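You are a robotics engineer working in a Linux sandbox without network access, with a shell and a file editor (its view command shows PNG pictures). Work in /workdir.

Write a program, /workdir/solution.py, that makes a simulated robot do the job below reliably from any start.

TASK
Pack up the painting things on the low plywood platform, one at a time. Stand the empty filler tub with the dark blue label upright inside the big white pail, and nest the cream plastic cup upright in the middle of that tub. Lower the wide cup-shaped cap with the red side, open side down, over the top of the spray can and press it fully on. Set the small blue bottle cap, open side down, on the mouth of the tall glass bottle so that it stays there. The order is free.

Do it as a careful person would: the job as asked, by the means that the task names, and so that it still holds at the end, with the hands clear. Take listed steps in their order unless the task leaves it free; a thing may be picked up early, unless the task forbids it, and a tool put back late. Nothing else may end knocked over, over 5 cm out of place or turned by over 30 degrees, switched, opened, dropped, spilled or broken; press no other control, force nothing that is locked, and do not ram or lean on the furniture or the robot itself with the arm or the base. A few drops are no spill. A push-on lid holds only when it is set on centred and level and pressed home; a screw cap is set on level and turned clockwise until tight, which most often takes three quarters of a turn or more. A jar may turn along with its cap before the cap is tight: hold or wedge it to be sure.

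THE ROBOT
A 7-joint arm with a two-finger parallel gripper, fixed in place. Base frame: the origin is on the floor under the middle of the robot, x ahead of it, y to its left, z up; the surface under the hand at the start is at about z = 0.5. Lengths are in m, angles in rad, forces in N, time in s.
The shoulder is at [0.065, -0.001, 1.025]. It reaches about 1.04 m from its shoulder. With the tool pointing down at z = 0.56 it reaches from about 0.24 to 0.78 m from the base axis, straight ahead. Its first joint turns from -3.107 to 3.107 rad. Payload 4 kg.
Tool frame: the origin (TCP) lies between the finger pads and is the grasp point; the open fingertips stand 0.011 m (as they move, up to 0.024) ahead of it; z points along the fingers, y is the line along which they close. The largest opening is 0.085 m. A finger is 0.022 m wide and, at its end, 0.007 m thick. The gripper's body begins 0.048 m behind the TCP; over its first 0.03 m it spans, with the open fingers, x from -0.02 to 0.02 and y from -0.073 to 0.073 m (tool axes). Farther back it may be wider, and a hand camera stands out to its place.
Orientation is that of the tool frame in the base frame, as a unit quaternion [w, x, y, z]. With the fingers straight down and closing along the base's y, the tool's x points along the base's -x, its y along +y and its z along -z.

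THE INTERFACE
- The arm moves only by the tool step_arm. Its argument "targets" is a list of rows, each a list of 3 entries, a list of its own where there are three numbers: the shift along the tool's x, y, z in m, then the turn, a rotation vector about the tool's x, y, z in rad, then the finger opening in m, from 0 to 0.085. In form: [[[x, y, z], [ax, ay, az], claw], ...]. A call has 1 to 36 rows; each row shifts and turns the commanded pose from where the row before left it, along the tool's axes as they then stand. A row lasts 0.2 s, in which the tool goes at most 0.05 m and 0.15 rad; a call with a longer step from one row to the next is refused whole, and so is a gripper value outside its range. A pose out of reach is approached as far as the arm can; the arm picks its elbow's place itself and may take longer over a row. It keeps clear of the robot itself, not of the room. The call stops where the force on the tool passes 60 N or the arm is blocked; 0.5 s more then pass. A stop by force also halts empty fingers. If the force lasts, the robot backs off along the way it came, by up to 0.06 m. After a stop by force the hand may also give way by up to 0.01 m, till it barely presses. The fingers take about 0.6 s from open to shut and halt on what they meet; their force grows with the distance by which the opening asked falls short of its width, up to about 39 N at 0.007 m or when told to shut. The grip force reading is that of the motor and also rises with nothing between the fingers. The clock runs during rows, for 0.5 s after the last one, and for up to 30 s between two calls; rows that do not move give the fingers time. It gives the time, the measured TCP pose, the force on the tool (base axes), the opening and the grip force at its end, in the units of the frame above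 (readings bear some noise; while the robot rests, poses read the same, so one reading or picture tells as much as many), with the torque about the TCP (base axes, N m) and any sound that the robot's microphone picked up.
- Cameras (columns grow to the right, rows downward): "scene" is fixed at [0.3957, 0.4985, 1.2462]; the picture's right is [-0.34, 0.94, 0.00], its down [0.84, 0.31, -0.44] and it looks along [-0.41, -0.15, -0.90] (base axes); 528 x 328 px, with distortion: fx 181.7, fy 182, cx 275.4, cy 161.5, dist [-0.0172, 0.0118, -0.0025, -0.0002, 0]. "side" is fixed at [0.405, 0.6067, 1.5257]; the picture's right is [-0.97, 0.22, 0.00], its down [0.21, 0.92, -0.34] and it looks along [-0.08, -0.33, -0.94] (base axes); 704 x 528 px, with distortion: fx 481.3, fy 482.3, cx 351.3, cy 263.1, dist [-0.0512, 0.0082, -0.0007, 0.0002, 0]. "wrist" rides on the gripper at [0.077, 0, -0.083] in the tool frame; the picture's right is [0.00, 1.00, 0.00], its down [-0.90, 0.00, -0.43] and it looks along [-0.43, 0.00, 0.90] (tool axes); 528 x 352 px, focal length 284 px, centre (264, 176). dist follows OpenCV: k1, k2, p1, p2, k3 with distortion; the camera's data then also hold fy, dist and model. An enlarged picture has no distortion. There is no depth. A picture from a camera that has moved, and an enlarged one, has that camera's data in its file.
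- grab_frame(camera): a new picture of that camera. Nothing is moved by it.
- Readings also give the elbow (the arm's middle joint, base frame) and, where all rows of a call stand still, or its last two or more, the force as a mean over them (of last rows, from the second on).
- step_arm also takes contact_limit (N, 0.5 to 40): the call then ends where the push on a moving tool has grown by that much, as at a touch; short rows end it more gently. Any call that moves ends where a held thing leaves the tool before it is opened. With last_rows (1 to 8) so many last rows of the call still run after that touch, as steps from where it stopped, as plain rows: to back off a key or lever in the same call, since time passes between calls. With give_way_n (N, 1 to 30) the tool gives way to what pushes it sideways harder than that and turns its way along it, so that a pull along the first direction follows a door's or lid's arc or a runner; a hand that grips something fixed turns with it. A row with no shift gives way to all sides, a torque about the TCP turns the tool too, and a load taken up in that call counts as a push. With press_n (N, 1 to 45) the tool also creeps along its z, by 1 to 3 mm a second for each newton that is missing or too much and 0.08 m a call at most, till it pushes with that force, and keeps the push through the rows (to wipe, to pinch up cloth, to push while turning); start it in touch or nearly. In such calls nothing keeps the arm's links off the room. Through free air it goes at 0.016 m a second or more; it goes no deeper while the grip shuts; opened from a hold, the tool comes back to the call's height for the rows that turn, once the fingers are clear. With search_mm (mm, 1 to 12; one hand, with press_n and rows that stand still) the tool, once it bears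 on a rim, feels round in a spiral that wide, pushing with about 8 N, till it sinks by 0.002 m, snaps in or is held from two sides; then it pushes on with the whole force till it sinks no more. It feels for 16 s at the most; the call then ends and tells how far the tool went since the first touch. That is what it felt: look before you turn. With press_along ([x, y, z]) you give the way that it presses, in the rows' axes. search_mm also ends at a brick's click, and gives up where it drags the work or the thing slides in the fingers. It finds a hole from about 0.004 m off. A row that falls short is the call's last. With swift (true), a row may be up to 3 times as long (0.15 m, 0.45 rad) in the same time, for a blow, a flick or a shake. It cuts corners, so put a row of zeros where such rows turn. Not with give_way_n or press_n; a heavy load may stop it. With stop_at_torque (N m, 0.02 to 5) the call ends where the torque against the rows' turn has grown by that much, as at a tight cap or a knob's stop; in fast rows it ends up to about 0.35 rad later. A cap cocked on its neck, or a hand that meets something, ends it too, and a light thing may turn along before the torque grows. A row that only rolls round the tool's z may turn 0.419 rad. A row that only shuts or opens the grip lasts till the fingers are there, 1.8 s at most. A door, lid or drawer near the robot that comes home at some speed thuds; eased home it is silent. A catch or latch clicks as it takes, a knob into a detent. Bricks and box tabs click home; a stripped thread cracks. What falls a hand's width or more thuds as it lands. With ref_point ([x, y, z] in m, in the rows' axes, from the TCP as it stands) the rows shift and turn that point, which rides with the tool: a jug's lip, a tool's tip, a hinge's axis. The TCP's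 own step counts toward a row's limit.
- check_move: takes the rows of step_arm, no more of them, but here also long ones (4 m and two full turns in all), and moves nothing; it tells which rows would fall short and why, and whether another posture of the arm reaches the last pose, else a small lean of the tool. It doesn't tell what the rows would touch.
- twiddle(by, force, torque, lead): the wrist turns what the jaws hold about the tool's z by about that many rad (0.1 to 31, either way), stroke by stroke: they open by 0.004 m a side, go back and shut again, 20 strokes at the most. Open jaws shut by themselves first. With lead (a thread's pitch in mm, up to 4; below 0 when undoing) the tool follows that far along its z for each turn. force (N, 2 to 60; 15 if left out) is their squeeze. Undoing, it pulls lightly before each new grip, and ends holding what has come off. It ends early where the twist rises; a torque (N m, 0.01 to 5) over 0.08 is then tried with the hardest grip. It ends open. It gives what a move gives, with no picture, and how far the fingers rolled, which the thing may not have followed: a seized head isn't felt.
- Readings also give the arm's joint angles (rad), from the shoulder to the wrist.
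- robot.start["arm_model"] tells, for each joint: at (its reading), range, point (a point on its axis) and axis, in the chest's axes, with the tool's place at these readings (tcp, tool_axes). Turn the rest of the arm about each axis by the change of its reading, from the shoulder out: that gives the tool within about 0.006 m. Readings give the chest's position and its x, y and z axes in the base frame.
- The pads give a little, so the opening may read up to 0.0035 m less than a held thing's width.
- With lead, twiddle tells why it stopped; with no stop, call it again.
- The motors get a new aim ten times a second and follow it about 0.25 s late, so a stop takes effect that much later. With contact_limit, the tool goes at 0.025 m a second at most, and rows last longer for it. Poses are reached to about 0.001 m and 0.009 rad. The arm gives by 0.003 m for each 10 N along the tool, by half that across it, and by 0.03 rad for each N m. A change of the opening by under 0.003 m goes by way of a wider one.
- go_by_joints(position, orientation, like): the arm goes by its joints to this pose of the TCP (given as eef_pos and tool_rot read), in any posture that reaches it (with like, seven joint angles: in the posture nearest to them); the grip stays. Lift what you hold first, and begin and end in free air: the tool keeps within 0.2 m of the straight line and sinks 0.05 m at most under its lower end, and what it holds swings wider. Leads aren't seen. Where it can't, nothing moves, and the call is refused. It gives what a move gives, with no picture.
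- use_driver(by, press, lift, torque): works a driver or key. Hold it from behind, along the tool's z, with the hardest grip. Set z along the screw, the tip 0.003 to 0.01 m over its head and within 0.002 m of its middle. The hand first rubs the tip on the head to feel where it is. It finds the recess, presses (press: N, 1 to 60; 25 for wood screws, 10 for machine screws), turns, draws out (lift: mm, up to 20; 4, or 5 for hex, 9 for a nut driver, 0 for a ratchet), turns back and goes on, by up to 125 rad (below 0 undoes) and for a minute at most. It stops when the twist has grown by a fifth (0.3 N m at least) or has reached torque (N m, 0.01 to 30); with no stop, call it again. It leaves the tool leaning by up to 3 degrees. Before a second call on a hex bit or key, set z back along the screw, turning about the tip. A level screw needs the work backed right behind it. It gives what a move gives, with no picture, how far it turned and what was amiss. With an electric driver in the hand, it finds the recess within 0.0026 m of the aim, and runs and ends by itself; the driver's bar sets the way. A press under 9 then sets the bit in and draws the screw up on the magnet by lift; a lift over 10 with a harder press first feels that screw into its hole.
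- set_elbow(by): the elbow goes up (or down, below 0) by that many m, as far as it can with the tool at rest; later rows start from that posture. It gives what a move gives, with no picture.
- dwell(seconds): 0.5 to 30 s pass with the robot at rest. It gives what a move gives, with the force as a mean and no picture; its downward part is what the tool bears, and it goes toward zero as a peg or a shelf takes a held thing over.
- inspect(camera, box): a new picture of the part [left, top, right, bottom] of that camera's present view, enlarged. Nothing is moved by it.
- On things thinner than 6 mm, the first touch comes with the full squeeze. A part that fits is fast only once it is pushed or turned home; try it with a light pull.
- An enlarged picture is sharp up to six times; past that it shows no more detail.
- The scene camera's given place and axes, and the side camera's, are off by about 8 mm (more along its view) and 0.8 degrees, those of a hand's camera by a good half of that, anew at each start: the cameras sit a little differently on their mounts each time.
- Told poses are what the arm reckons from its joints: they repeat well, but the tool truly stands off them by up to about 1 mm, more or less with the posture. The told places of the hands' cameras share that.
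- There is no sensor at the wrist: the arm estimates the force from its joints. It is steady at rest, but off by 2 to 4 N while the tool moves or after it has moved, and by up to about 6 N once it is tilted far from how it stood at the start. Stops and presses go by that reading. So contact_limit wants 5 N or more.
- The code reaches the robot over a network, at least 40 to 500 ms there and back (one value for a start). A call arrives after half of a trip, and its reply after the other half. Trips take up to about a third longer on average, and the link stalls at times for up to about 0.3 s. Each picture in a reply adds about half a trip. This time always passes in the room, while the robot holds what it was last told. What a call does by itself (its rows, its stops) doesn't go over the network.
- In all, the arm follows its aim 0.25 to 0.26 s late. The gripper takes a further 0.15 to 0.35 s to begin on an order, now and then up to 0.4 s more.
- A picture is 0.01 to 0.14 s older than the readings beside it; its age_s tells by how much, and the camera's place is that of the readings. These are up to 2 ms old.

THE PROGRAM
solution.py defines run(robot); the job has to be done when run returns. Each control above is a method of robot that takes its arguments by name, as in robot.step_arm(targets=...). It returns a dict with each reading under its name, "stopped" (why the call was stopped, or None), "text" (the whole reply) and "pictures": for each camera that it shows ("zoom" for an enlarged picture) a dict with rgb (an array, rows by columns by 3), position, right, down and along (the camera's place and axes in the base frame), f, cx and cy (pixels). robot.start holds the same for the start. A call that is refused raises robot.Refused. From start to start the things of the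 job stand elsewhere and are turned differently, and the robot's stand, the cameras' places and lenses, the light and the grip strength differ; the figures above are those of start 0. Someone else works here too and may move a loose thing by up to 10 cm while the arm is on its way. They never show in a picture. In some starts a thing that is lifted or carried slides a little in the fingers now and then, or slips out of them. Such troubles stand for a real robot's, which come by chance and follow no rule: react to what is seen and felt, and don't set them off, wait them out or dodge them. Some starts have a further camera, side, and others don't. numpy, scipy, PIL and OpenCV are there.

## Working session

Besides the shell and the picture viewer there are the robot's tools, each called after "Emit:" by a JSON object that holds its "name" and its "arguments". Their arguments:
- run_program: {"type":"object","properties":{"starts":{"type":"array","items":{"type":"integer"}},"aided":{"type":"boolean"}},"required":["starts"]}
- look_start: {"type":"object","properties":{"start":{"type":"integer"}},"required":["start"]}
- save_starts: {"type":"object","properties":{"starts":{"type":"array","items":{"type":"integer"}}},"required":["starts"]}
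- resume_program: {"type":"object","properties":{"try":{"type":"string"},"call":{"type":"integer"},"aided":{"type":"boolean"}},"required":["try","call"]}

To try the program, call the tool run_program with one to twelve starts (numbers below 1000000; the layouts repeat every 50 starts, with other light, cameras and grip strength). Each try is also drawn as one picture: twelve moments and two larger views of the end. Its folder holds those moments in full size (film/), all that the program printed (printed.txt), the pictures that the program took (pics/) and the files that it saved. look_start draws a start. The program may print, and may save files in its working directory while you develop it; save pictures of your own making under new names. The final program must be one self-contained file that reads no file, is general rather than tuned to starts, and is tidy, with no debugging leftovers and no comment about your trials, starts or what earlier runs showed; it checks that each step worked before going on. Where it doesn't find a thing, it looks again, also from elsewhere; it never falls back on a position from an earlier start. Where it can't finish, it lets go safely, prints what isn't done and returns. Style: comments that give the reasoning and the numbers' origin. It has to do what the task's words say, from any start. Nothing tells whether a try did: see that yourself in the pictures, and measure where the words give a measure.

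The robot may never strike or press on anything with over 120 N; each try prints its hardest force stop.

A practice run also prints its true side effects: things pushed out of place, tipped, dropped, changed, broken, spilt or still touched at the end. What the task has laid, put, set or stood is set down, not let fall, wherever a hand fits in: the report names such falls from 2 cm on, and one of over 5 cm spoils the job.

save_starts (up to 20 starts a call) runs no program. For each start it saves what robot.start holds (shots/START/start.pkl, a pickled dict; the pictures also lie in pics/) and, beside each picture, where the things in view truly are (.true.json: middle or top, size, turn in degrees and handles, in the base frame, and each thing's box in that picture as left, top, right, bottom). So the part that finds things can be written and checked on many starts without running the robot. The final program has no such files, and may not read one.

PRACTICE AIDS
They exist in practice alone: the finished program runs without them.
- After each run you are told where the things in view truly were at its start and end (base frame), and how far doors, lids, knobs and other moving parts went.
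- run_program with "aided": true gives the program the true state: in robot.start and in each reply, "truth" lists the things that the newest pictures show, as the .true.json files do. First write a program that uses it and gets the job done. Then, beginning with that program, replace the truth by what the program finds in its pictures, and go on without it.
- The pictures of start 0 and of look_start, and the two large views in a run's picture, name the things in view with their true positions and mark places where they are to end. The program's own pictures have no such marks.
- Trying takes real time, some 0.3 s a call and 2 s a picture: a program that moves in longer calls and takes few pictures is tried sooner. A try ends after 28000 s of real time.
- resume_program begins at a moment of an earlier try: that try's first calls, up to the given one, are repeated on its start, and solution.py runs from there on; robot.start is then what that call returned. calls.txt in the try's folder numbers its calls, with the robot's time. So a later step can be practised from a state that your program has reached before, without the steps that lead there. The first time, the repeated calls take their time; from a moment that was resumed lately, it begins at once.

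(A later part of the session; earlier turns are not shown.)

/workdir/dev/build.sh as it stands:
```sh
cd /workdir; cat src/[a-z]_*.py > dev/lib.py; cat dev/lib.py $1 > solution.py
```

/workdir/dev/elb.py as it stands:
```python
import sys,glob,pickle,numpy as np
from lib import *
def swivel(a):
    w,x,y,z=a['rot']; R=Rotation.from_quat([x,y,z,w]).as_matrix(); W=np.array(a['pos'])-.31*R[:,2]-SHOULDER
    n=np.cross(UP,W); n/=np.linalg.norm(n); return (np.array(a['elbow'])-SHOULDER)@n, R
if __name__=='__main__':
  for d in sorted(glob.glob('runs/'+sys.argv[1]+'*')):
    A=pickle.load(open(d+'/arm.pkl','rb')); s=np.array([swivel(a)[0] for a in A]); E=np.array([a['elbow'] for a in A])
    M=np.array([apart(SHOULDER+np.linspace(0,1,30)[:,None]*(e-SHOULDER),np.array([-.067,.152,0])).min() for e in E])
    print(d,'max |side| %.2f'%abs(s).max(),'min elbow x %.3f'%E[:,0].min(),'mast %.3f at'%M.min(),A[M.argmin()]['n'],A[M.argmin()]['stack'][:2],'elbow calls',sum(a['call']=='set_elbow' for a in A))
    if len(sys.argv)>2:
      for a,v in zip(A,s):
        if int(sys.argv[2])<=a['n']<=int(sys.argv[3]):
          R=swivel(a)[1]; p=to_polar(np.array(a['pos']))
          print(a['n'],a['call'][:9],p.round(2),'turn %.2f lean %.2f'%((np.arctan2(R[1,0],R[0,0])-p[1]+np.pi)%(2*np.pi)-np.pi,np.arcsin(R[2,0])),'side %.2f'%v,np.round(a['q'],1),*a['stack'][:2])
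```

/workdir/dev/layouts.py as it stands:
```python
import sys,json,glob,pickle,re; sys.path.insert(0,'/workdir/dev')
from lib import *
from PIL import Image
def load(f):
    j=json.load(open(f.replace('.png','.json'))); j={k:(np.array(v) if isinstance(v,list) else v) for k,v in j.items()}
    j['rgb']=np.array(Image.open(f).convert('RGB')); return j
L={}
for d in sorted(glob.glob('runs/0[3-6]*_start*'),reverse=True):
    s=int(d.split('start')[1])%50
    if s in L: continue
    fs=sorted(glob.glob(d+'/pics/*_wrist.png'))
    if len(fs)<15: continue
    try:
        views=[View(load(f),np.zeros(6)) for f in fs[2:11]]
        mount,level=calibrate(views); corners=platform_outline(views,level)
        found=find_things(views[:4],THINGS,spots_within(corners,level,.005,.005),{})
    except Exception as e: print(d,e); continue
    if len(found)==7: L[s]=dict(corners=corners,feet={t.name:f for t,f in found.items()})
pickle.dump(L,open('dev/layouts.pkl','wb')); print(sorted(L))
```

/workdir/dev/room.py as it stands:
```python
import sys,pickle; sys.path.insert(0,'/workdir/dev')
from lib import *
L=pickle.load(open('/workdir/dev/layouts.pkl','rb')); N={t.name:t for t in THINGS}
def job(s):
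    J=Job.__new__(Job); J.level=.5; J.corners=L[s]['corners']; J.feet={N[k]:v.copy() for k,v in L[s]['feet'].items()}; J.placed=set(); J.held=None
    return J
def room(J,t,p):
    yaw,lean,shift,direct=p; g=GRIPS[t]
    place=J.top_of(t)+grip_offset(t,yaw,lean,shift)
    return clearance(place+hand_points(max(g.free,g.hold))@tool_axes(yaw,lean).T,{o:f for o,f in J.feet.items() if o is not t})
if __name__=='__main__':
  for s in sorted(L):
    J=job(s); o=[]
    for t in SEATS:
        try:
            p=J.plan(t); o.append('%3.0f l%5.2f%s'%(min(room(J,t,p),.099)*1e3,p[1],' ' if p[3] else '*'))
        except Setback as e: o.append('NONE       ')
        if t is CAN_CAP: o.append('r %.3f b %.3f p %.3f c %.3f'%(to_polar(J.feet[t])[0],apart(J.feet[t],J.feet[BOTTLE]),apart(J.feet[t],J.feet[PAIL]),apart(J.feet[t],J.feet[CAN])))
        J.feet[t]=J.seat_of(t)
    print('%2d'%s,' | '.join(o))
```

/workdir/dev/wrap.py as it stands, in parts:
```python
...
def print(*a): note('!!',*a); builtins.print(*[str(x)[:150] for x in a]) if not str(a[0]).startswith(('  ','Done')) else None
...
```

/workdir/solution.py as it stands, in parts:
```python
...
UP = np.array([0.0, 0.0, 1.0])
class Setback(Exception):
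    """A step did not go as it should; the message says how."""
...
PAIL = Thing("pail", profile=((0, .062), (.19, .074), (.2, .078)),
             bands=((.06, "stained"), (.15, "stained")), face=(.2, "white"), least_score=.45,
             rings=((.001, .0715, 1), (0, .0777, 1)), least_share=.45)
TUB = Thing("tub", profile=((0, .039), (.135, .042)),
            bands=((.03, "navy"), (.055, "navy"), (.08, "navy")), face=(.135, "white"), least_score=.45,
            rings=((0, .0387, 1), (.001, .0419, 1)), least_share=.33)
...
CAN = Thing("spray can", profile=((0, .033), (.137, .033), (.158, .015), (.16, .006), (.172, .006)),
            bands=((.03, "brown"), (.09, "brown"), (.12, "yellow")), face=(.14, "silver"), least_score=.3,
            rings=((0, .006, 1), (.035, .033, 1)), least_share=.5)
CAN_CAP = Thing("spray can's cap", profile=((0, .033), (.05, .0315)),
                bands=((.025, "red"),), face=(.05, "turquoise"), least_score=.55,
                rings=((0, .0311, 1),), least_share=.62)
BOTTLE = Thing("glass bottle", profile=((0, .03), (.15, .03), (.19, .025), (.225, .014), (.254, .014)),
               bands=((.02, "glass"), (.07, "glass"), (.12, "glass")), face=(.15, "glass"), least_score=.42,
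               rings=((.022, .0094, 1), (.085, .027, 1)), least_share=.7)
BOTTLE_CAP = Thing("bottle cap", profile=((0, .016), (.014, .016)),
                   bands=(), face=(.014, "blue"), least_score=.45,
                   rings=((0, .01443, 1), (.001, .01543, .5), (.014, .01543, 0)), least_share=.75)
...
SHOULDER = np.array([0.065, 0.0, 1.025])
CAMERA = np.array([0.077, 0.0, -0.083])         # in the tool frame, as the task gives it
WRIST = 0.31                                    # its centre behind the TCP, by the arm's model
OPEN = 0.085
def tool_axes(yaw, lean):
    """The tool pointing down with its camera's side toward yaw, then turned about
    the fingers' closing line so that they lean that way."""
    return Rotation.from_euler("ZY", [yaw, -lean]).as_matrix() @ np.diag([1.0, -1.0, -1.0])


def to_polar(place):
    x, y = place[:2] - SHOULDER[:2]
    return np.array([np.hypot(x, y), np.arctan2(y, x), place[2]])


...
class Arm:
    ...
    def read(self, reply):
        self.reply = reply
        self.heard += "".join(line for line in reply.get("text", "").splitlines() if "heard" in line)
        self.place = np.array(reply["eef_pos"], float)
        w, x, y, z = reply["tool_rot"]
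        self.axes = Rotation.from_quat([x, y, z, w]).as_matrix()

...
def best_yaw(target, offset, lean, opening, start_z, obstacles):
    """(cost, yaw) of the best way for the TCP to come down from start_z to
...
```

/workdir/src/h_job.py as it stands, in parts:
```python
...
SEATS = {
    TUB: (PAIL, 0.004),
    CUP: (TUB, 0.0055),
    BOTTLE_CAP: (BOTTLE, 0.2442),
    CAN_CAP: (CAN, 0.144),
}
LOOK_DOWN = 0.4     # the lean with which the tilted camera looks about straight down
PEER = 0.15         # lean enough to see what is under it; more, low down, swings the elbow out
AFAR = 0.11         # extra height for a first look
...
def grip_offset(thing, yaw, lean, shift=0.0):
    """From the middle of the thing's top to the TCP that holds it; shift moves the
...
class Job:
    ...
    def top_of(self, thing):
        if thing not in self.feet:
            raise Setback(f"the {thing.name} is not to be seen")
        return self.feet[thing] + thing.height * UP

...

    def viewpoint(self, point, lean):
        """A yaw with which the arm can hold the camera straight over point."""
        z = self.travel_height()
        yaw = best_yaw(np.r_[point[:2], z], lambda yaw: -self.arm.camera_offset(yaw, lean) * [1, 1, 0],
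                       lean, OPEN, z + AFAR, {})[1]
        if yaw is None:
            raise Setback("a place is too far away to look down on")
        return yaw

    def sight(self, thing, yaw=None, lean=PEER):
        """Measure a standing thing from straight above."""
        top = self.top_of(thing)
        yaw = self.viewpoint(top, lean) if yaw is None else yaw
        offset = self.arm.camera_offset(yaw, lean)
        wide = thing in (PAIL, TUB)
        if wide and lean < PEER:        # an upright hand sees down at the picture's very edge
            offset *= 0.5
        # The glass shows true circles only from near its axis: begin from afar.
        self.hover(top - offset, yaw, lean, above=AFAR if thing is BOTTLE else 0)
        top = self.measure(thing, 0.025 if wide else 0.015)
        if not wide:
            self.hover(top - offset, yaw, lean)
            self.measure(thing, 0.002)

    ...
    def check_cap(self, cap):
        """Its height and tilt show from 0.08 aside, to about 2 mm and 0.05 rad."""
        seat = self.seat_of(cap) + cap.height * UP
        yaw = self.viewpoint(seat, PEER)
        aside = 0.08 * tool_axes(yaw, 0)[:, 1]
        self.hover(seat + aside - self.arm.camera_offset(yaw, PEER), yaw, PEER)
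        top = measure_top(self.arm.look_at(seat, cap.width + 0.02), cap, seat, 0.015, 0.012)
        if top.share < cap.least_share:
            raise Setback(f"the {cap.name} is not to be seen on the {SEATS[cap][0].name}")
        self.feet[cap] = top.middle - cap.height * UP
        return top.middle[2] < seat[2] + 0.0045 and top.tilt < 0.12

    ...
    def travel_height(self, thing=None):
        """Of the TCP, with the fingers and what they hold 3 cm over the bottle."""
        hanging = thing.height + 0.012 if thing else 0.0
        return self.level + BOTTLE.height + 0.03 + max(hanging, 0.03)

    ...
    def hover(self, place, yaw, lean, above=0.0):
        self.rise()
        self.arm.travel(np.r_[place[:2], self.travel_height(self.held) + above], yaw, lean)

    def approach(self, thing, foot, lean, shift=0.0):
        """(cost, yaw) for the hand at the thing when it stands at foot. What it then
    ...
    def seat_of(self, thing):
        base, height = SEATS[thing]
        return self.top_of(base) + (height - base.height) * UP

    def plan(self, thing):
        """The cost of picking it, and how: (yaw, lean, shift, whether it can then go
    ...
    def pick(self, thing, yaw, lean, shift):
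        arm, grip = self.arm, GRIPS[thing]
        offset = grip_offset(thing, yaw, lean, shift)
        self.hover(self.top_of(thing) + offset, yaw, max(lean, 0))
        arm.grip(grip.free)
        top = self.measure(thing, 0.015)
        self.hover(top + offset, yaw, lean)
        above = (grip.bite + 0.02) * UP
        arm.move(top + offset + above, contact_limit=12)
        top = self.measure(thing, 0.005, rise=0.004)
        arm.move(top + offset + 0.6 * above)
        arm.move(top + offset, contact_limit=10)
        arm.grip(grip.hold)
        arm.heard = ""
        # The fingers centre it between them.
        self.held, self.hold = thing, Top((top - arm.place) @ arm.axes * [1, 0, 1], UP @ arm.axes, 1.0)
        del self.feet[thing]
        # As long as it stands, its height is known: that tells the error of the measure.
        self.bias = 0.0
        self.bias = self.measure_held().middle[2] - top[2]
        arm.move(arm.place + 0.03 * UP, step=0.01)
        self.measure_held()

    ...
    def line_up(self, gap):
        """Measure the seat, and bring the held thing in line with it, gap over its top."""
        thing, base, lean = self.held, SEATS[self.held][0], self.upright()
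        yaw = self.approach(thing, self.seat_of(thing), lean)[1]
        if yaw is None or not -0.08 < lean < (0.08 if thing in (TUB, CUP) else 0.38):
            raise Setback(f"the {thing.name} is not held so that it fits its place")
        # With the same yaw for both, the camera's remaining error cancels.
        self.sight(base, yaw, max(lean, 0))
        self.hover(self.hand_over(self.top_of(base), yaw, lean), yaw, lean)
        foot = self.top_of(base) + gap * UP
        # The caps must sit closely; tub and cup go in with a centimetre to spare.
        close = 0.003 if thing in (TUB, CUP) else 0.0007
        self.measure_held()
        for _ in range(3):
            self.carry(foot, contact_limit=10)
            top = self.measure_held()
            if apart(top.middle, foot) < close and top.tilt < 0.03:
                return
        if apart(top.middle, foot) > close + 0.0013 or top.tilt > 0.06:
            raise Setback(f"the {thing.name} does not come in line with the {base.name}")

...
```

Emit:
{"name": "run_program", "arguments": {"starts": [40,41,42,43,44,45,46,47,48,49]}}

```text
start 40: the program ran to its end; ended at 395 s after 214 calls; force stops 0; side effects: none; picture: runs/063_start40/film.png
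truly, at the start (base frame, m): screw cap middle [0.463, 0.357, 0.507], turned -45.0 degrees; glass bottle middle [0.398, 0.442, 0.627], turned -17.0 degrees; spray paint can middle [0.359, 0.26, 0.586], turned -133.0 degrees; empty filler tub middle [0.288, 0.343, 0.567], turned 160.0 degrees; white pot top [0.19, 0.494, 0.504], turned 131.0 degrees; plastic cup middle [0.562, 0.159, 0.542], turned -1.0 degrees; white pail middle [0.19, 0.494, 0.6], turned 131.0 degrees
truly, at the end (base frame, m): screw cap middle [0.398, 0.442, 0.751], turned 24.0 degrees; glass bottle middle [0.398, 0.442, 0.627], turned -17.0 degrees; spray paint can middle [0.359, 0.26, 0.586], turned -133.0 degrees; empty filler tub middle [0.192, 0.497, 0.571], turned 159.0 degrees; white pot top [0.19, 0.494, 0.504], turned 131.0 degrees; plastic cup middle [0.193, 0.498, 0.552], turned 56.0 degrees; spray can cap middle [0.359, 0.26, 0.669], turned -60.0 degrees; white pail middle [0.19, 0.494, 0.6], turned 131.0 degrees
Done: tub to pail.
Done: cup to tub.
Done: bottle cap to glass bottle.
Done: spray can's cap to spray can.

start 41: the program ran to its end; ended at 492 s after 235 calls; force stops 0; side effects: none; picture: runs/063_start41/film.png
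truly, at the start (base frame, m): screw cap middle [0.673, 0.218, 0.507], turned -45.0 degrees; glass bottle middle [0.705, 0.377, 0.627], turned -82.0 degrees; spray paint can middle [0.619, 0.142, 0.586], turned -105.0 degrees; empty filler tub middle [0.712, 0.055, 0.567], turned -125.0 degrees; white pot top [0.294, 0.465, 0.504], turned 44.0 degrees; plastic cup middle [0.843, 0.243, 0.542], turned -29.0 degrees; white pail middle [0.294, 0.465, 0.6], turned 44.0 degrees
truly, at the end (base frame, m): screw cap middle [0.705, 0.377, 0.751], turned 57.0 degrees; glass bottle middle [0.705, 0.377, 0.627], turned -82.0 degrees; spray paint can middle [0.619, 0.142, 0.586], turned -105.0 degrees; empty filler tub middle [0.296, 0.468, 0.571], turned -61.0 degrees; white pot top [0.294, 0.465, 0.504], turned 44.0 degrees; plastic cup middle [0.295, 0.467, 0.551], turned 16.0 degrees; spray can cap middle [0.619, 0.142, 0.669], turned -76.0 degrees
Done: tub to pail.
Done: cup to tub.
Done: bottle cap to glass bottle.
Done: spray can's cap to spray can.

start 42: the program ran to its end; ended at 451 s after 234 calls; force stops 0; side effects: none; picture: runs/063_start42/film.png
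truly, at the start (base frame, m): screw cap middle [0.737, 0.154, 0.507], turned -45.0 degrees; glass bottle middle [0.769, 0.265, 0.627], turned 82.0 degrees; spray paint can middle [0.682, 0.328, 0.586], turned -161.0 degrees; empty filler tub middle [0.659, 0.061, 0.567], turned 40.0 degrees; plastic cup middle [0.82, 0.112, 0.542], turned -167.0 degrees; white pail middle [0.459, 0.499, 0.6], turned 129.0 degrees
truly, at the end (base frame, m): screw cap middle [0.769, 0.265, 0.751], turned -37.0 degrees; glass bottle middle [0.769, 0.266, 0.627], turned 82.0 degrees; spray paint can middle [0.682, 0.329, 0.586], turned -161.0 degrees; empty filler tub middle [0.461, 0.502, 0.571], turned 81.0 degrees; plastic cup middle [0.461, 0.503, 0.552], turned -125.0 degrees; spray can cap middle [0.682, 0.329, 0.669], turned -32.0 degrees; white pail middle [0.459, 0.499, 0.6], turned 129.0 degrees
Done: tub to pail.
Done: cup to tub.
Done: bottle cap to glass bottle.
Done: spray can's cap to spray can.

start 43: the program ran to its end; ended at 435 s after 206 calls; force stops 0; side effects: none; picture: runs/063_start43/film.png
truly, at the start (base frame, m): screw cap middle [0.585, 0.236, 0.507], turned -45.0 degrees; glass bottle middle [0.575, 0.356, 0.627], turned 65.0 degrees; spray paint can middle [0.399, 0.251, 0.586], turned 32.0 degrees; empty filler tub middle [0.699, 0.063, 0.567], turned 172.0 degrees; white pot top [0.284, 0.441, 0.504], turned 97.0 degrees; plastic cup middle [0.572, 0.123, 0.542], turned 156.0 degrees
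truly, at the end (base frame, m): screw cap middle [0.575, 0.356, 0.751], turned -45.0 degrees; glass bottle middle [0.575, 0.356, 0.627], turned 65.0 degrees; spray paint can middle [0.4, 0.251, 0.586], turned 32.0 degrees; empty filler tub middle [0.283, 0.44, 0.571], turned -128.0 degrees; white pot top [0.284, 0.441, 0.504], turned 97.0 degrees; plastic cup middle [0.285, 0.438, 0.552], turned -154.0 degrees; spray can cap middle [0.4, 0.251, 0.669], turned -61.0 degrees; white pail middle [0.284, 0.441, 0.6], turned 97.0 degrees
Done: tub to pail.
Done: cup to tub.
Done: bottle cap to glass bottle.
Done: spray can's cap to spray can.

start 44: the program ran to its end; ended at 554 s after 275 calls; force stops 0; side effects: none; picture: runs/063_start44/film.png
truly, at the start (base frame, m): screw cap middle [0.718, 0.102, 0.507], turned -45.0 degrees; glass bottle middle [0.676, 0.161, 0.627], turned 41.0 degrees; spray paint can middle [0.605, 0.055, 0.586], turned -13.0 degrees; empty filler tub middle [0.77, 0.017, 0.567], turned -67.0 degrees; plastic cup middle [0.87, 0.141, 0.542], turned 122.0 degrees
truly, at the end (base frame, m): screw cap middle [0.676, 0.161, 0.751], turned -39.0 degrees; glass bottle middle [0.676, 0.162, 0.627], turned 41.0 degrees; spray paint can middle [0.606, 0.055, 0.586], turned -13.0 degrees; empty filler tub middle [0.3, 0.381, 0.571], turned -10.0 degrees; plastic cup middle [0.3, 0.381, 0.552], turned 170.0 degrees; spray can cap middle [0.606, 0.055, 0.669], turned -75.0 degrees
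Done: tub to pail.
Done: cup to tub.
Done: bottle cap to glass bottle.
Done: spray can's cap to spray can.

start 45: the program ran to its end; ended at 462 s after 236 calls; force stops 0; side effects: none; picture: runs/063_start45/film.png
truly, at the start (base frame, m): screw cap middle [0.428, 0.322, 0.507], turned -45.0 degrees; glass bottle middle [0.38, 0.383, 0.627], turned -91.0 degrees; spray paint can middle [0.264, 0.284, 0.586], turned 119.0 degrees; empty filler tub middle [0.454, 0.11, 0.567], turned 19.0 degrees; white pot top [0.204, 0.463, 0.504], turned 62.0 degrees; plastic cup middle [0.458, 0.474, 0.542], turned -156.0 degrees
truly, at the end (base frame, m): screw cap middle [0.38, 0.383, 0.751], turned 25.0 degrees; glass bottle middle [0.38, 0.383, 0.627], turned -91.0 degrees; spray paint can middle [0.264, 0.284, 0.586], turned 119.0 degrees; empty filler tub middle [0.204, 0.462, 0.571], turned 73.0 degrees; white pot top [0.204, 0.463, 0.504], turned 62.0 degrees; plastic cup middle [0.204, 0.462, 0.552], turned -133.0 degrees; spray can cap middle [0.264, 0.284, 0.669], turned -59.0 degrees; white pail middle [0.204, 0.463, 0.6], turned 62.0 degrees
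Done: tub to pail.
Done: cup to tub.
Done: bottle cap to glass bottle.
Done: spray can's cap to spray can.

start 46: the program ran to its end; ended at 474 s after 234 calls; force stops 0; side effects: none; picture: runs/063_start46/film.png
truly, at the start (base frame, m): screw cap middle [0.783, 0.108, 0.507], turned -45.0 degrees; glass bottle middle [0.778, 0.288, 0.627], turned 83.0 degrees; spray paint can middle [0.737, 0.183, 0.586], turned -39.0 degrees; empty filler tub middle [0.74, 0.027, 0.567], turned -81.0 degrees; white pot top [0.498, 0.292, 0.504], turned 178.0 degrees; plastic cup middle [0.889, 0.195, 0.542], turned 145.0 degrees
truly, at the end (base frame, m): screw cap middle [0.778, 0.288, 0.751], turned -88.0 degrees; glass bottle middle [0.778, 0.288, 0.627], turned 83.0 degrees; spray paint can middle [0.737, 0.183, 0.586], turned -39.0 degrees; empty filler tub middle [0.5, 0.294, 0.571], turned -51.0 degrees; white pot top [0.498, 0.292, 0.504], turned 178.0 degrees; plastic cup middle [0.5, 0.294, 0.552], turned 155.0 degrees; spray can cap middle [0.737, 0.183, 0.669], turned -63.0 degrees; white pail middle [0.498, 0.292, 0.6], turned 178.0 degrees
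Done: tub to pail.
Done: cup to tub.
Done: bottle cap to glass bottle.
Done: spray can's cap to spray can.

start 47: the program ran to its end; ended at 750 s after 370 calls; force stops 0; side effects: none; picture: runs/063_start47/film.png
truly, at the start (base frame, m): screw cap middle [0.716, 0.175, 0.507], turned -45.0 degrees; glass bottle middle [0.839, 0.218, 0.627], turned -127.0 degrees; spray paint can middle [0.603, 0.339, 0.586], turned -41.0 degrees; empty filler tub middle [0.573, 0.129, 0.567], turned 92.0 degrees; white pot top [0.433, 0.531, 0.504], turned 101.0 degrees; plastic cup middle [0.904, 0.074, 0.542], turned 0.0 degrees
truly, at the end (base frame, m): screw cap middle [0.839, 0.218, 0.751], turned -44.0 degrees; glass bottle middle [0.839, 0.218, 0.627], turned -126.0 degrees; spray paint can middle [0.604, 0.34, 0.586], turned -40.0 degrees; empty filler tub middle [0.432, 0.532, 0.571], turned 130.0 degrees; plastic cup middle [0.432, 0.533, 0.552], turned 53.0 degrees; spray can cap middle [0.604, 0.34, 0.669], turned -76.0 degrees; white pail middle [0.433, 0.531, 0.6], turned 101.0 degrees
Setback with the bottle cap: a place is too far away to look down on.
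Setback with the bottle cap: a place is too far away to look down on.
Setback with the bottle cap: a place is too far away to look down on.
Setback with the bottle cap: a place is too far away to look down on.
Setback with the bottle cap: a place is too far away to look down on.
Setback with the bottle cap: a place is too far away to look down on.
Setback with the bottle cap: a place is too far away to look down on.
Setback with the bottle cap: a place is too far away to look down on.
Done: tub to pail.
Done: cup to tub.
NOT done: bottle cap to glass bottle.
Done: spray can's cap to spray can.

start 48: the program ran to its end; ended at 426 s after 212 calls; force stops 0; side effects: none; picture: runs/063_start48/film.png
truly, at the start (base frame, m): screw cap middle [0.607, 0.214, 0.507], turned -45.0 degrees; glass bottle middle [0.585, 0.369, 0.627], turned -151.0 degrees; spray paint can middle [0.46, 0.159, 0.586], turned -138.0 degrees; empty filler tub middle [0.717, -0.021, 0.567], turned 35.0 degrees; white pot top [0.371, 0.335, 0.504], turned -133.0 degrees; plastic cup middle [0.702, 0.179, 0.542], turned -44.0 degrees
truly, at the end (base frame, m): screw cap middle [0.585, 0.369, 0.751], turned -40.0 degrees; glass bottle middle [0.585, 0.369, 0.627], turned -151.0 degrees; spray paint can middle [0.46, 0.159, 0.586], turned -138.0 degrees; empty filler tub middle [0.373, 0.34, 0.571], turned 91.0 degrees; white pot top [0.371, 0.335, 0.504], turned -133.0 degrees; plastic cup middle [0.372, 0.337, 0.552], turned -12.0 degrees; spray can cap middle [0.46, 0.159, 0.669], turned -78.0 degrees; white pail middle [0.371, 0.335, 0.6], turned -133.0 degrees
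Done: tub to pail.
Done: cup to tub.
Done: bottle cap to glass bottle.
Done: spray can's cap to spray can.

start 49: the program ran to its end; ended at 435 s after 232 calls; force stops 0; side effects: none; picture: runs/063_start49/film.png
truly, at the start (base frame, m): screw cap middle [0.518, 0.232, 0.507], turned -45.0 degrees; glass bottle middle [0.696, 0.25, 0.627], turned 62.0 degrees; spray paint can middle [0.501, 0.421, 0.586], turned -21.0 degrees; empty filler tub middle [0.771, 0.113, 0.567], turned -5.0 degrees; white pot top [0.372, 0.313, 0.504], turned 6.0 degrees; plastic cup middle [0.618, 0.316, 0.542], turned -17.0 degrees; white pail middle [0.372, 0.313, 0.6], turned 6.0 degrees
truly, at the end (base frame, m): screw cap middle [0.696, 0.25, 0.751], turned -51.0 degrees; glass bottle middle [0.696, 0.25, 0.627], turned 62.0 degrees; spray paint can middle [0.501, 0.421, 0.586], turned -21.0 degrees; empty filler tub middle [0.374, 0.312, 0.571], turned 33.0 degrees; white pot top [0.372, 0.313, 0.504], turned 6.0 degrees; plastic cup middle [0.373, 0.312, 0.552], turned -70.0 degrees; spray can cap middle [0.501, 0.421, 0.669], turned -58.0 degrees; white pail middle [0.372, 0.313, 0.6], turned 6.0 degrees
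Done: tub to pail.
Done: cup to tub.
Done: bottle cap to glass bottle.
Done: spray can's cap to spray can.
```

```bash
cd /workdir && cp -r src dev/src_063 && cp solution.py dev/solution_063.py && python - <<'E'
p='src/h_job.py'; s=open(p).read()
def rep(a,b):
    global s
    assert s.count(a)==1,a
    s=s.replace(a,b)
a=s.index("    def viewpoint(self"); b=s.index("    def sight(self")
s=s[:a]+'''    def viewpoint(self, point):
        """(yaw, lean) with which the arm can hold the camera straight over point. The
        farther away that is, the more the hand has to lean."""
        z = self.travel_height()
        for lean in np.arange(PEER, 2 * LOOK_DOWN, 0.1):
            yaw = best_yaw(np.r_[point[:2], z], lambda yaw: -self.arm.camera_offset(yaw, lean) * [1, 1, 0],
                           lean, OPEN, z + AFAR, {})[1]
            if yaw is not None:
                return yaw, lean
        raise Setback("a place is too far away to look down on")

'''+s[b:]
rep('''    def sight(self, thing, yaw=None, lean=PEER):
        """Measure a standing thing from straight above."""
        top = self.top_of(thing)
        yaw = self.viewpoint(top, lean) if yaw is None else yaw
''','''    def sight(self, thing, pose=None):
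        """Measure a standing thing from straight above, with the hand's (yaw, lean) if given."""
        top = self.top_of(thing)
        yaw, lean = pose or self.viewpoint(top)
''')
rep('''        yaw = self.viewpoint(seat, PEER)
        aside = 0.08 * tool_axes(yaw, 0)[:, 1]
        self.hover(seat + aside - self.arm.camera_offset(yaw, PEER), yaw, PEER)
''','''        yaw, lean = self.viewpoint(seat)
        aside = 0.08 * tool_axes(yaw, 0)[:, 1]
        self.hover(seat + aside - self.arm.camera_offset(yaw, lean), yaw, lean)
''')
rep("self.sight(base, yaw, max(lean, 0))","self.sight(base, (yaw, max(lean, 0)))")
open(p,'w').write(s)
E
sh dev/build.sh dev/wrap.py; python dev/layouts.py; cat > dev/t36.py <<'E'
from room import *
class A:
    def camera_offset(s,yaw,lean): return tool_axes(yaw,lean)@CAMERA
def wr(place,yaw,lean): return np.linalg.norm(place-WRIST*tool_axes(yaw,lean)[:,2]-SHOULDER)
for s in sorted(L):
    J=job(s); J.arm=A(); o=[]; W=[]
    for t in SEATS:
        c,p=J.plan(t)
        if p is None: o.append('NONE       '); continue
        o.append('%3.0f l%5.2f%s'%(min(room(J,t,p),.099)*1e3,p[1],' ' if p[3] else '*'))
        base=SEATS[t][0]; lean=p[1]
        if not p[3]:
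            ls=[l for l in np.arange(7)*.05 if (l==0 or t in (CAN_CAP,BOTTLE_CAP)) and J.approach(t,J.seat_of(t),l)[1] is not None]
            if not ls: o.append('NOSEAT'); continue
            lean=ls[0]
        yaw=J.approach(t,J.seat_of(t),lean)[1]
        off=J.arm.camera_offset(yaw,lean)*(.5 if base in (PAIL,TUB) else 1)
        for z in (J.travel_height(t),J.travel_height(t)+AFAR*(base is BOTTLE)): W.append(wr(np.r_[(J.top_of(base)-off)[:2],z],yaw,lean))
        if t is BOTTLE_CAP:
            for z in (0,.02): W.append(wr(J.top_of(base)+z*UP+grip_offset(t,yaw,lean+.3),yaw,lean+.3))
        J.feet[t]=J.seat_of(t)
        yaw,l2=J.viewpoint(J.top_of(t)); W.append(wr(np.r_[(J.top_of(t)+.08*tool_axes(yaw,0)[:,1]-J.arm.camera_offset(yaw,l2))[:2],J.travel_height()],yaw,l2))
        if l2>.16: o.append('view %.2f'%l2)
    if s>=40 or max(W)>.715 or min(W)<.3: print('%2d'%s,' | '.join(o),'wrist %.3f %.3f'%(min(W),max(W)), 'rb %.3f rc %.3f rp %.3f'%tuple(to_polar(J.feet[x])[0] for x in (BOTTLE,CAN,PAIL)))
E
cd dev; python t36.py
```

```text
[0, 1, 2, 3, 4, 5, 6, 7, 8, 9, 10, 11, 12, 13, 14, 15, 16, 17, 18, 19, 20, 21, 22, 23, 24, 25, 26, 27, 28, 29, 30, 31, 32, 33, 34, 35, 36, 37, 38, 39, 40, 41, 42, 43, 44, 45, 46, 47, 48, 49]
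 0  99 l 0.00  |  91 l 0.00  |  23 l 0.00  |  43 l 0.05  wrist 0.275 0.571 rb 0.608 rc 0.389 rp 0.524
 4  83 l 0.00  |  99 l 0.10* |  17 l 0.30  |  77 l 0.00  wrist 0.275 0.548 rb 0.460 rc 0.542 rp 0.542
19  99 l 0.00  |  26 l 0.00  |   9 l 0.25  |  99 l 0.00  wrist 0.266 0.478 rb 0.438 rc 0.421 rp 0.464
25  99 l 0.00  |  99 l 0.00  |  20 l 0.00  |  99 l 0.00  wrist 0.239 0.572 rb 0.609 rc 0.340 rp 0.496
29  86 l 0.00  |  36 l 0.00  |  12 l 0.00  |  74 l 0.00  wrist 0.261 0.520 rb 0.496 rc 0.379 rp 0.512
31  99 l 0.00  |  52 l 0.00  |  55 l 0.00  |  14 l 0.00  wrist 0.244 0.599 rb 0.638 rc 0.346 rp 0.516
33  67 l 0.00  |  60 l 0.00  |  22 l-0.35* |  22 l 0.00  wrist 0.252 0.522 rb 0.555 rc 0.366 rp 0.466
40  25 l 0.00  |  99 l 0.00  |  23 l 0.00  |  67 l 0.00  wrist 0.311 0.521 rb 0.554 rc 0.395 rp 0.510
41  53 l 0.00  |  79 l 0.40* |  16 l 0.25  |  97 l 0.00  wrist 0.429 0.649 rb 0.747 rc 0.571 rp 0.520
42  99 l 0.00  |  62 l 0.25* |  25 l 0.15  |  20 l 0.05  wrist 0.538 0.679 rb 0.757 rc 0.700 rp 0.634
43  82 l 0.00  |  83 l 0.00  |  25 l 0.00  |  52 l 0.00  wrist 0.333 0.587 rb 0.625 rc 0.419 rp 0.496
44  75 l 0.10* |  66 l 0.40* |  17 l-0.40* |  99 l 0.00  wrist 0.359 0.592 rb 0.631 rc 0.542 rp 0.447
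45  99 l 0.00  |  34 l 0.00  |   8 l 0.00  |  29 l 0.00  wrist 0.245 0.496 rb 0.495 rc 0.347 rp 0.485
46  66 l 0.00  |  23 l 0.50* |  13 l 0.30  |  43 l 0.05  wrist 0.431 0.676 rb 0.775 rc 0.694 rp 0.522
47  99 l 0.00  |  51 l 0.50* |  36 l 0.30  | view 0.25 |  26 l 0.05  wrist 0.539 0.690 rb 0.803 rc 0.635 rp 0.645
48  99 l 0.00  |  82 l 0.00  |  51 l 0.00  |  56 l 0.00  wrist 0.338 0.601 rb 0.641 rc 0.424 rp 0.457
49  54 l 0.15* |  28 l 0.00  |  27 l 0.00  |  32 l 0.00  wrist 0.353 0.641 rb 0.683 rc 0.606 rp 0.441
```

```bash
cd /workdir && python - <<'E'
p='src/h_job.py'; s=open(p).read()
def rep(a,b):
    global s
    assert s.count(a)==1,a
    s=s.replace(a,b)
a=s.index("    def viewpoint(self"); b=s.index("    def sight(self")
s=s[:a]+'''    def to_viewpoint(self, yaw, lean, aside=0.0):
        """The level shift from a point to the TCP that has the camera over it, or aside of that."""
        return (aside * tool_axes(yaw, 0)[:, 1] - self.arm.camera_offset(yaw, lean)) * [1, 1, 0]

    def viewing_pose(self, point, aside=0.0):
        """(yaw, lean) with which the arm reaches that viewpoint: the farther away it is,
        the more the hand has to lean."""
        z = self.travel_height()
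        for lean in np.arange(PEER, 2 * LOOK_DOWN, 0.1):
            yaw = best_yaw(np.r_[point[:2], z], lambda yaw: self.to_viewpoint(yaw, lean, aside),
                           lean, OPEN, z + AFAR, {})[1]
            if yaw is not None:
                return yaw, lean
        raise Setback("a place is too far away to look down on")

'''+s[b:]
rep('''        yaw, lean = pose or self.viewpoint(top)
        offset = self.arm.camera_offset(yaw, lean)
''','''        yaw, lean = pose or self.viewing_pose(top)
        offset = self.to_viewpoint(yaw, lean)
''')
rep("self.hover(top - offset, yaw, lean, above=","self.hover(top + offset, yaw, lean, above=")
rep("            self.hover(top - offset, yaw, lean)\n","            self.hover(top + offset, yaw, lean)\n")
rep('''        yaw, lean = self.viewpoint(seat)
        aside = 0.08 * tool_axes(yaw, 0)[:, 1]
        self.hover(seat + aside - self.arm.camera_offset(yaw, lean), yaw, lean)
''','''        yaw, lean = self.viewing_pose(seat, 0.08)
        self.hover(seat + self.to_viewpoint(yaw, lean, 0.08), yaw, lean)
''')
open(p,'w').write(s)
p='dev/t36.py'; s=open(p).read()
rep("J.viewpoint(J.top_of(t))","J.viewing_pose(J.top_of(t),.08)")
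rep("if s>=40 or max(W)>.715 or min(W)<.3","if max(W)>.685 or min(W)<.3")
rep("if l2>.16: o.append('view %.2f'%l2)","o.append('v %.2f %.1f'%(l2,yaw-to_polar(J.top_of(t))[1])) if l2>.16 or abs(yaw-to_polar(J.top_of(t))[1])>.01 else 0")
open(p,'w').write(s)
E
grep -n "viewpoint\|viewing_pose" src/h_job.py; sh dev/build.sh dev/wrap.py; cd dev; python t36.py
```

```text
136:    def to_viewpoint(self, yaw, lean, aside=0.0):
140:    def viewing_pose(self, point, aside=0.0):
141:        """(yaw, lean) with which the arm reaches that viewpoint: the farther away it is,
145:            yaw = best_yaw(np.r_[point[:2], z], lambda yaw: self.to_viewpoint(yaw, lean, aside),
154:        yaw, lean = pose or self.viewing_pose(top)
155:        offset = self.to_viewpoint(yaw, lean)
219:        yaw, lean = self.viewing_pose(seat, 0.08)
220:        self.hover(seat + self.to_viewpoint(yaw, lean, 0.08), yaw, lean)
 4  83 l 0.00  |  99 l 0.10* |  17 l 0.30  |  77 l 0.00  wrist 0.275 0.548 rb 0.460 rc 0.542 rp 0.542
19  99 l 0.00  |  26 l 0.00  |   9 l 0.25  |  99 l 0.00  wrist 0.266 0.478 rb 0.438 rc 0.421 rp 0.464
25  99 l 0.00  |  99 l 0.00  |  20 l 0.00  |  99 l 0.00  | v 0.15 0.4 wrist 0.294 0.572 rb 0.609 rc 0.340 rp 0.496
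31  99 l 0.00  |  52 l 0.00  |  55 l 0.00  |  14 l 0.00  | v 0.15 0.4 wrist 0.299 0.599 rb 0.638 rc 0.346 rp 0.516
37  79 l 0.20* |  54 l 0.35* |  16 l 0.30  |  99 l 0.00  wrist 0.380 0.686 rb 0.785 rc 0.620 rp 0.469
47  99 l 0.00  |  51 l 0.50* |  36 l 0.30  | v 0.15 -0.2 |  26 l 0.05  wrist 0.539 0.690 rb 0.803 rc 0.635 rp 0.645
```

Emit:
{"name": "run_program", "arguments": {"starts": [47,97,225,231,245,233,244,246], "aided": true}}

```text
start 47: the program ran to its end; ended at 474 s after 231 calls; force stops 0; side effects: none; picture: runs/064_start47/film.png
truly, at the start (base frame, m): screw cap middle [0.716, 0.175, 0.507], turned -45.0 degrees; glass bottle middle [0.839, 0.218, 0.627], turned -127.0 degrees; spray paint can middle [0.603, 0.339, 0.586], turned -41.0 degrees; empty filler tub middle [0.573, 0.129, 0.567], turned 92.0 degrees; white pot top [0.433, 0.531, 0.504], turned 101.0 degrees; plastic cup middle [0.904, 0.074, 0.542], turned 0.0 degrees
truly, at the end (base frame, m): screw cap middle [0.839, 0.218, 0.751], turned -44.0 degrees; glass bottle middle [0.839, 0.218, 0.627], turned -127.0 degrees; spray paint can middle [0.604, 0.339, 0.586], turned -41.0 degrees; empty filler tub middle [0.429, 0.525, 0.571], turned 128.0 degrees; plastic cup middle [0.43, 0.526, 0.552], turned 51.0 degrees; spray can cap middle [0.604, 0.339, 0.669], turned 25.0 degrees; white pail middle [0.434, 0.532, 0.6], turned 101.0 degrees

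start 97: the program ran to its end; ended at 496 s after 235 calls; force stops 0; side effects: none; picture: runs/064_start97/film.png
truly, at the start (base frame, m): screw cap middle [0.716, 0.176, 0.507], turned -45.0 degrees; glass bottle middle [0.839, 0.218, 0.627], turned -126.0 degrees; spray paint can middle [0.603, 0.339, 0.586], turned -41.0 degrees; empty filler tub middle [0.573, 0.13, 0.567], turned 92.0 degrees; white pot top [0.433, 0.531, 0.504], turned 101.0 degrees; plastic cup middle [0.904, 0.074, 0.542], turned 0.0 degrees
truly, at the end (base frame, m): screw cap middle [0.838, 0.218, 0.751], turned -76.0 degrees; glass bottle middle [0.839, 0.218, 0.627], turned -127.0 degrees; spray paint can middle [0.603, 0.339, 0.586], turned -41.0 degrees; empty filler tub middle [0.434, 0.531, 0.571], turned 130.0 degrees; white pot top [0.433, 0.531, 0.504], turned 101.0 degrees; plastic cup middle [0.434, 0.531, 0.552], turned 53.0 degrees; spray can cap middle [0.603, 0.339, 0.669], turned -77.0 degrees; white pail middle [0.433, 0.531, 0.6], turned 101.0 degrees

start 225: the program ran to its end; ended at 441 s after 216 calls; force stops 0; side effects: none; picture: runs/064_start225/film.png
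truly, at the start (base frame, m): screw cap middle [0.565, 0.296, 0.507], turned -45.0 degrees; glass bottle middle [0.535, 0.392, 0.627], turned -116.0 degrees; spray paint can middle [0.339, 0.208, 0.586], turned -106.0 degrees; empty filler tub middle [0.605, -0.016, 0.567], turned -162.0 degrees; plastic cup middle [0.706, 0.217, 0.542], turned -34.0 degrees
truly, at the end (base frame, m): screw cap middle [0.535, 0.392, 0.751], turned 25.0 degrees; glass bottle middle [0.535, 0.392, 0.627], turned -116.0 degrees; spray paint can middle [0.339, 0.208, 0.586], turned -106.0 degrees; empty filler tub middle [0.217, 0.477, 0.571], turned -82.0 degrees; plastic cup middle [0.218, 0.478, 0.552], turned 21.0 degrees; spray can cap middle [0.339, 0.208, 0.669], turned -65.0 degrees

start 231: the program ran to its end; ended at 409 s after 207 calls; force stops 0; side effects: none; picture: runs/064_start231/film.png
truly, at the start (base frame, m): screw cap middle [0.426, 0.324, 0.507], turned -45.0 degrees; glass bottle middle [0.398, 0.545, 0.627], turned 11.0 degrees; spray paint can middle [0.349, 0.196, 0.586], turned 164.0 degrees; empty filler tub middle [0.558, 0.181, 0.567], turned 45.0 degrees; white pot top [0.198, 0.499, 0.504], turned -31.0 degrees; plastic cup middle [0.464, 0.405, 0.542], turned -153.0 degrees
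truly, at the end (base frame, m): screw cap middle [0.398, 0.545, 0.751], turned -28.0 degrees; glass bottle middle [0.398, 0.545, 0.627], turned 10.0 degrees; spray paint can middle [0.349, 0.196, 0.586], turned 163.0 degrees; empty filler tub middle [0.198, 0.5, 0.571], turned 108.0 degrees; white pot top [0.198, 0.499, 0.504], turned -31.0 degrees; plastic cup middle [0.199, 0.501, 0.552], turned -124.0 degrees; spray can cap middle [0.349, 0.196, 0.669], turned -90.0 degrees

start 245: the program ran to its end; ended at 409 s after 210 calls; force stops 0; side effects: none; picture: runs/064_start245/film.png
truly, at the start (base frame, m): screw cap middle [0.428, 0.322, 0.507], turned -45.0 degrees; glass bottle middle [0.38, 0.383, 0.627], turned -91.0 degrees; spray paint can middle [0.264, 0.284, 0.586], turned 119.0 degrees; empty filler tub middle [0.454, 0.11, 0.567], turned 19.0 degrees; white pot top [0.204, 0.463, 0.504], turned 62.0 degrees; plastic cup middle [0.458, 0.474, 0.542], turned -156.0 degrees; white pail middle [0.204, 0.463, 0.6], turned 62.0 degrees; spray can cap middle [0.3, 0.605, 0.525], turned -45.0 degrees
truly, at the end (base frame, m): screw cap middle [0.38, 0.383, 0.751], turned 9.0 degrees; glass bottle middle [0.38, 0.383, 0.627], turned -91.0 degrees; spray paint can middle [0.264, 0.284, 0.586], turned 119.0 degrees; empty filler tub middle [0.204, 0.467, 0.571], turned 73.0 degrees; white pot top [0.204, 0.463, 0.504], turned 62.0 degrees; plastic cup middle [0.205, 0.467, 0.552], turned -133.0 degrees; spray can cap middle [0.264, 0.284, 0.669], turned -50.0 degrees; white pail middle [0.204, 0.463, 0.6], turned 62.0 degrees

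start 233: the program ran to its end; ended at 575 s after 248 calls; force stops 0; side effects: none; picture: runs/064_start233/film.png
truly, at the start (base frame, m): screw cap middle [0.493, 0.257, 0.507], turned -45.0 degrees; glass bottle middle [0.569, 0.231, 0.627], turned -49.0 degrees; spray paint can middle [0.333, 0.247, 0.586], turned 122.0 degrees; empty filler tub middle [0.648, 0.086, 0.567], turned 8.0 degrees; white pot top [0.269, 0.416, 0.504], turned -35.0 degrees; plastic cup middle [0.712, 0.221, 0.542], turned -88.0 degrees; white pail middle [0.269, 0.416, 0.6], turned -35.0 degrees
truly, at the end (base frame, m): screw cap middle [0.569, 0.231, 0.751], turned -154.0 degrees; glass bottle middle [0.569, 0.231, 0.627], turned -49.0 degrees; spray paint can middle [0.333, 0.247, 0.586], turned 122.0 degrees; empty filler tub middle [0.271, 0.417, 0.571], turned 63.0 degrees; plastic cup middle [0.272, 0.417, 0.551], turned -40.0 degrees; spray can cap middle [0.333, 0.247, 0.669], turned -24.0 degrees; white pail middle [0.269, 0.417, 0.6], turned -35.0 degrees
Setback with the cup: the cup is not where it was.

start 244: the program ran to its end; ended at 551 s after 281 calls; force stops 0; side effects: none; picture: runs/064_start244/film.png
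truly, at the start (base frame, m): screw cap middle [0.718, 0.102, 0.507], turned -45.0 degrees; glass bottle middle [0.676, 0.161, 0.627], turned 41.0 degrees; spray paint can middle [0.605, 0.055, 0.586], turned -13.0 degrees; empty filler tub middle [0.77, 0.016, 0.567], turned -67.0 degrees; white pot top [0.3, 0.38, 0.504], turned -2.0 degrees; plastic cup middle [0.87, 0.141, 0.542], turned 122.0 degrees; white pail middle [0.3, 0.38, 0.6], turned -2.0 degrees
truly, at the end (base frame, m): screw cap middle [0.676, 0.161, 0.751], turned -63.0 degrees; glass bottle middle [0.676, 0.161, 0.627], turned 41.0 degrees; spray paint can middle [0.605, 0.055, 0.586], turned -13.0 degrees; empty filler tub middle [0.301, 0.379, 0.571], turned -10.0 degrees; plastic cup middle [0.301, 0.378, 0.552], turned 170.0 degrees; spray can cap middle [0.605, 0.055, 0.669], turned -72.0 degrees

start 246: the program ran to its end; ended at 452 s after 238 calls; force stops 0; side effects: none; picture: runs/064_start246/film.png
truly, at the start (base frame, m): screw cap middle [0.783, 0.107, 0.507], turned -45.0 degrees; glass bottle middle [0.779, 0.288, 0.627], turned 83.0 degrees; spray paint can middle [0.737, 0.182, 0.586], turned -39.0 degrees; empty filler tub middle [0.74, 0.027, 0.567], turned -81.0 degrees; white pot top [0.498, 0.291, 0.504], turned 178.0 degrees; plastic cup middle [0.889, 0.194, 0.542], turned 145.0 degrees
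truly, at the end (base frame, m): screw cap middle [0.779, 0.288, 0.751], turned -89.0 degrees; glass bottle middle [0.779, 0.288, 0.627], turned 83.0 degrees; spray paint can middle [0.737, 0.183, 0.586], turned -39.0 degrees; empty filler tub middle [0.498, 0.292, 0.571], turned -42.0 degrees; white pot top [0.498, 0.291, 0.504], turned 178.0 degrees; plastic cup middle [0.499, 0.294, 0.551], turned 164.0 degrees; spray can cap middle [0.737, 0.183, 0.669], turned -63.0 degrees; white pail middle [0.498, 0.291, 0.6], turned 178.0 degrees
```

```bash
cd /workdir && grep -h "^!!" runs/064*/trace.txt | sort | uniq -c; python dev/elb.py 064 | cut -c1-110; grep -h "MOVED" runs/0*/trace.txt | python -c "
import sys,re,numpy as np
for l in sys.stdin:
    a,b=[np.array(eval(x)) for x in re.findall(r'\[.*?\]',l)]
    if np.linalg.norm((a-b)[:2])>.04 and abs(a[2]-b[2])<.002: print(l.split('[')[0][8:].strip(),'%.2f->%.2f'%(np.hypot(a[0]-.065,a[1]),np.hypot(b[0]-.065,b[1])),end='; ')
"; sh dev/build.sh; echo; grep -n -i -E "truth|open\(|pickle|debug|trial|start [0-9]" solution.py; awk 'length>115' solution.py
```

```text
      8 !! Done: bottle cap to glass bottle.
      8 !! Done: cup to tub.
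      8 !! Done: spray can's cap to spray can.
      8 !! Done: tub to pail.
      1 !! Setback with the cup: the cup is not where it was.
runs/064_start225 max |side| 0.11 min elbow x 0.071 mast 0.173 at 93 ['carry', 'nest_cup'] elbow calls 4
runs/064_start231 max |side| 0.09 min elbow x 0.073 mast 0.170 at 198 ['travel', 'hover'] elbow calls 4
runs/064_start233 max |side| 0.17 min elbow x 0.068 mast 0.190 at 115 ['grip', 'let_go'] elbow calls 5
runs/064_start244 max |side| 0.17 min elbow x 0.070 mast 0.193 at 2 ['travel', 'sweep'] elbow calls 3
runs/064_start245 max |side| 0.17 min elbow x 0.068 mast 0.170 at 78 ['travel', 'hover'] elbow calls 4
runs/064_start246 max |side| 0.13 min elbow x 0.070 mast 0.192 at 181 ['travel', 'sweep'] elbow calls 4
runs/064_start47 max |side| 0.10 min elbow x 0.071 mast 0.194 at 173 ['travel', 'sweep'] elbow calls 4
runs/064_start97 max |side| 0.13 min elbow x 0.071 mast 0.194 at 172 ['travel', 'sweep'] elbow calls 3
plastic cup 0.70->0.73; empty filler tub 0.47->0.55; plastic cup 0.67->0.64; empty filler tub 0.54->0.49; empty filler tub 0.54->0.50; plastic cup 0.68->0.68; empty filler tub 0.54->0.47; plastic cup 0.71->0.77; empty filler tub 0.67->0.74; plastic cup 0.54->0.47; plastic cup 0.66->0.72; empty filler tub 0.66->0.62; plastic cup 0.59->0.64; plastic cup 0.75->0.70; plastic cup 0.75->0.77; empty filler tub 0.60->0.60; empty filler tub 0.46->0.50; empty filler tub 0.52->0.50; empty filler tub 0.54->0.64; plastic cup 0.67->0.60; empty filler tub 0.36->0.41; empty filler tub 0.57->0.55; empty filler tub 0.61->0.56; empty filler tub 0.60->0.67; empty filler tub 0.72->0.70; plastic cup 0.74->0.73; empty filler tub 0.67->0.64; plastic cup 0.68->0.63; 
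```

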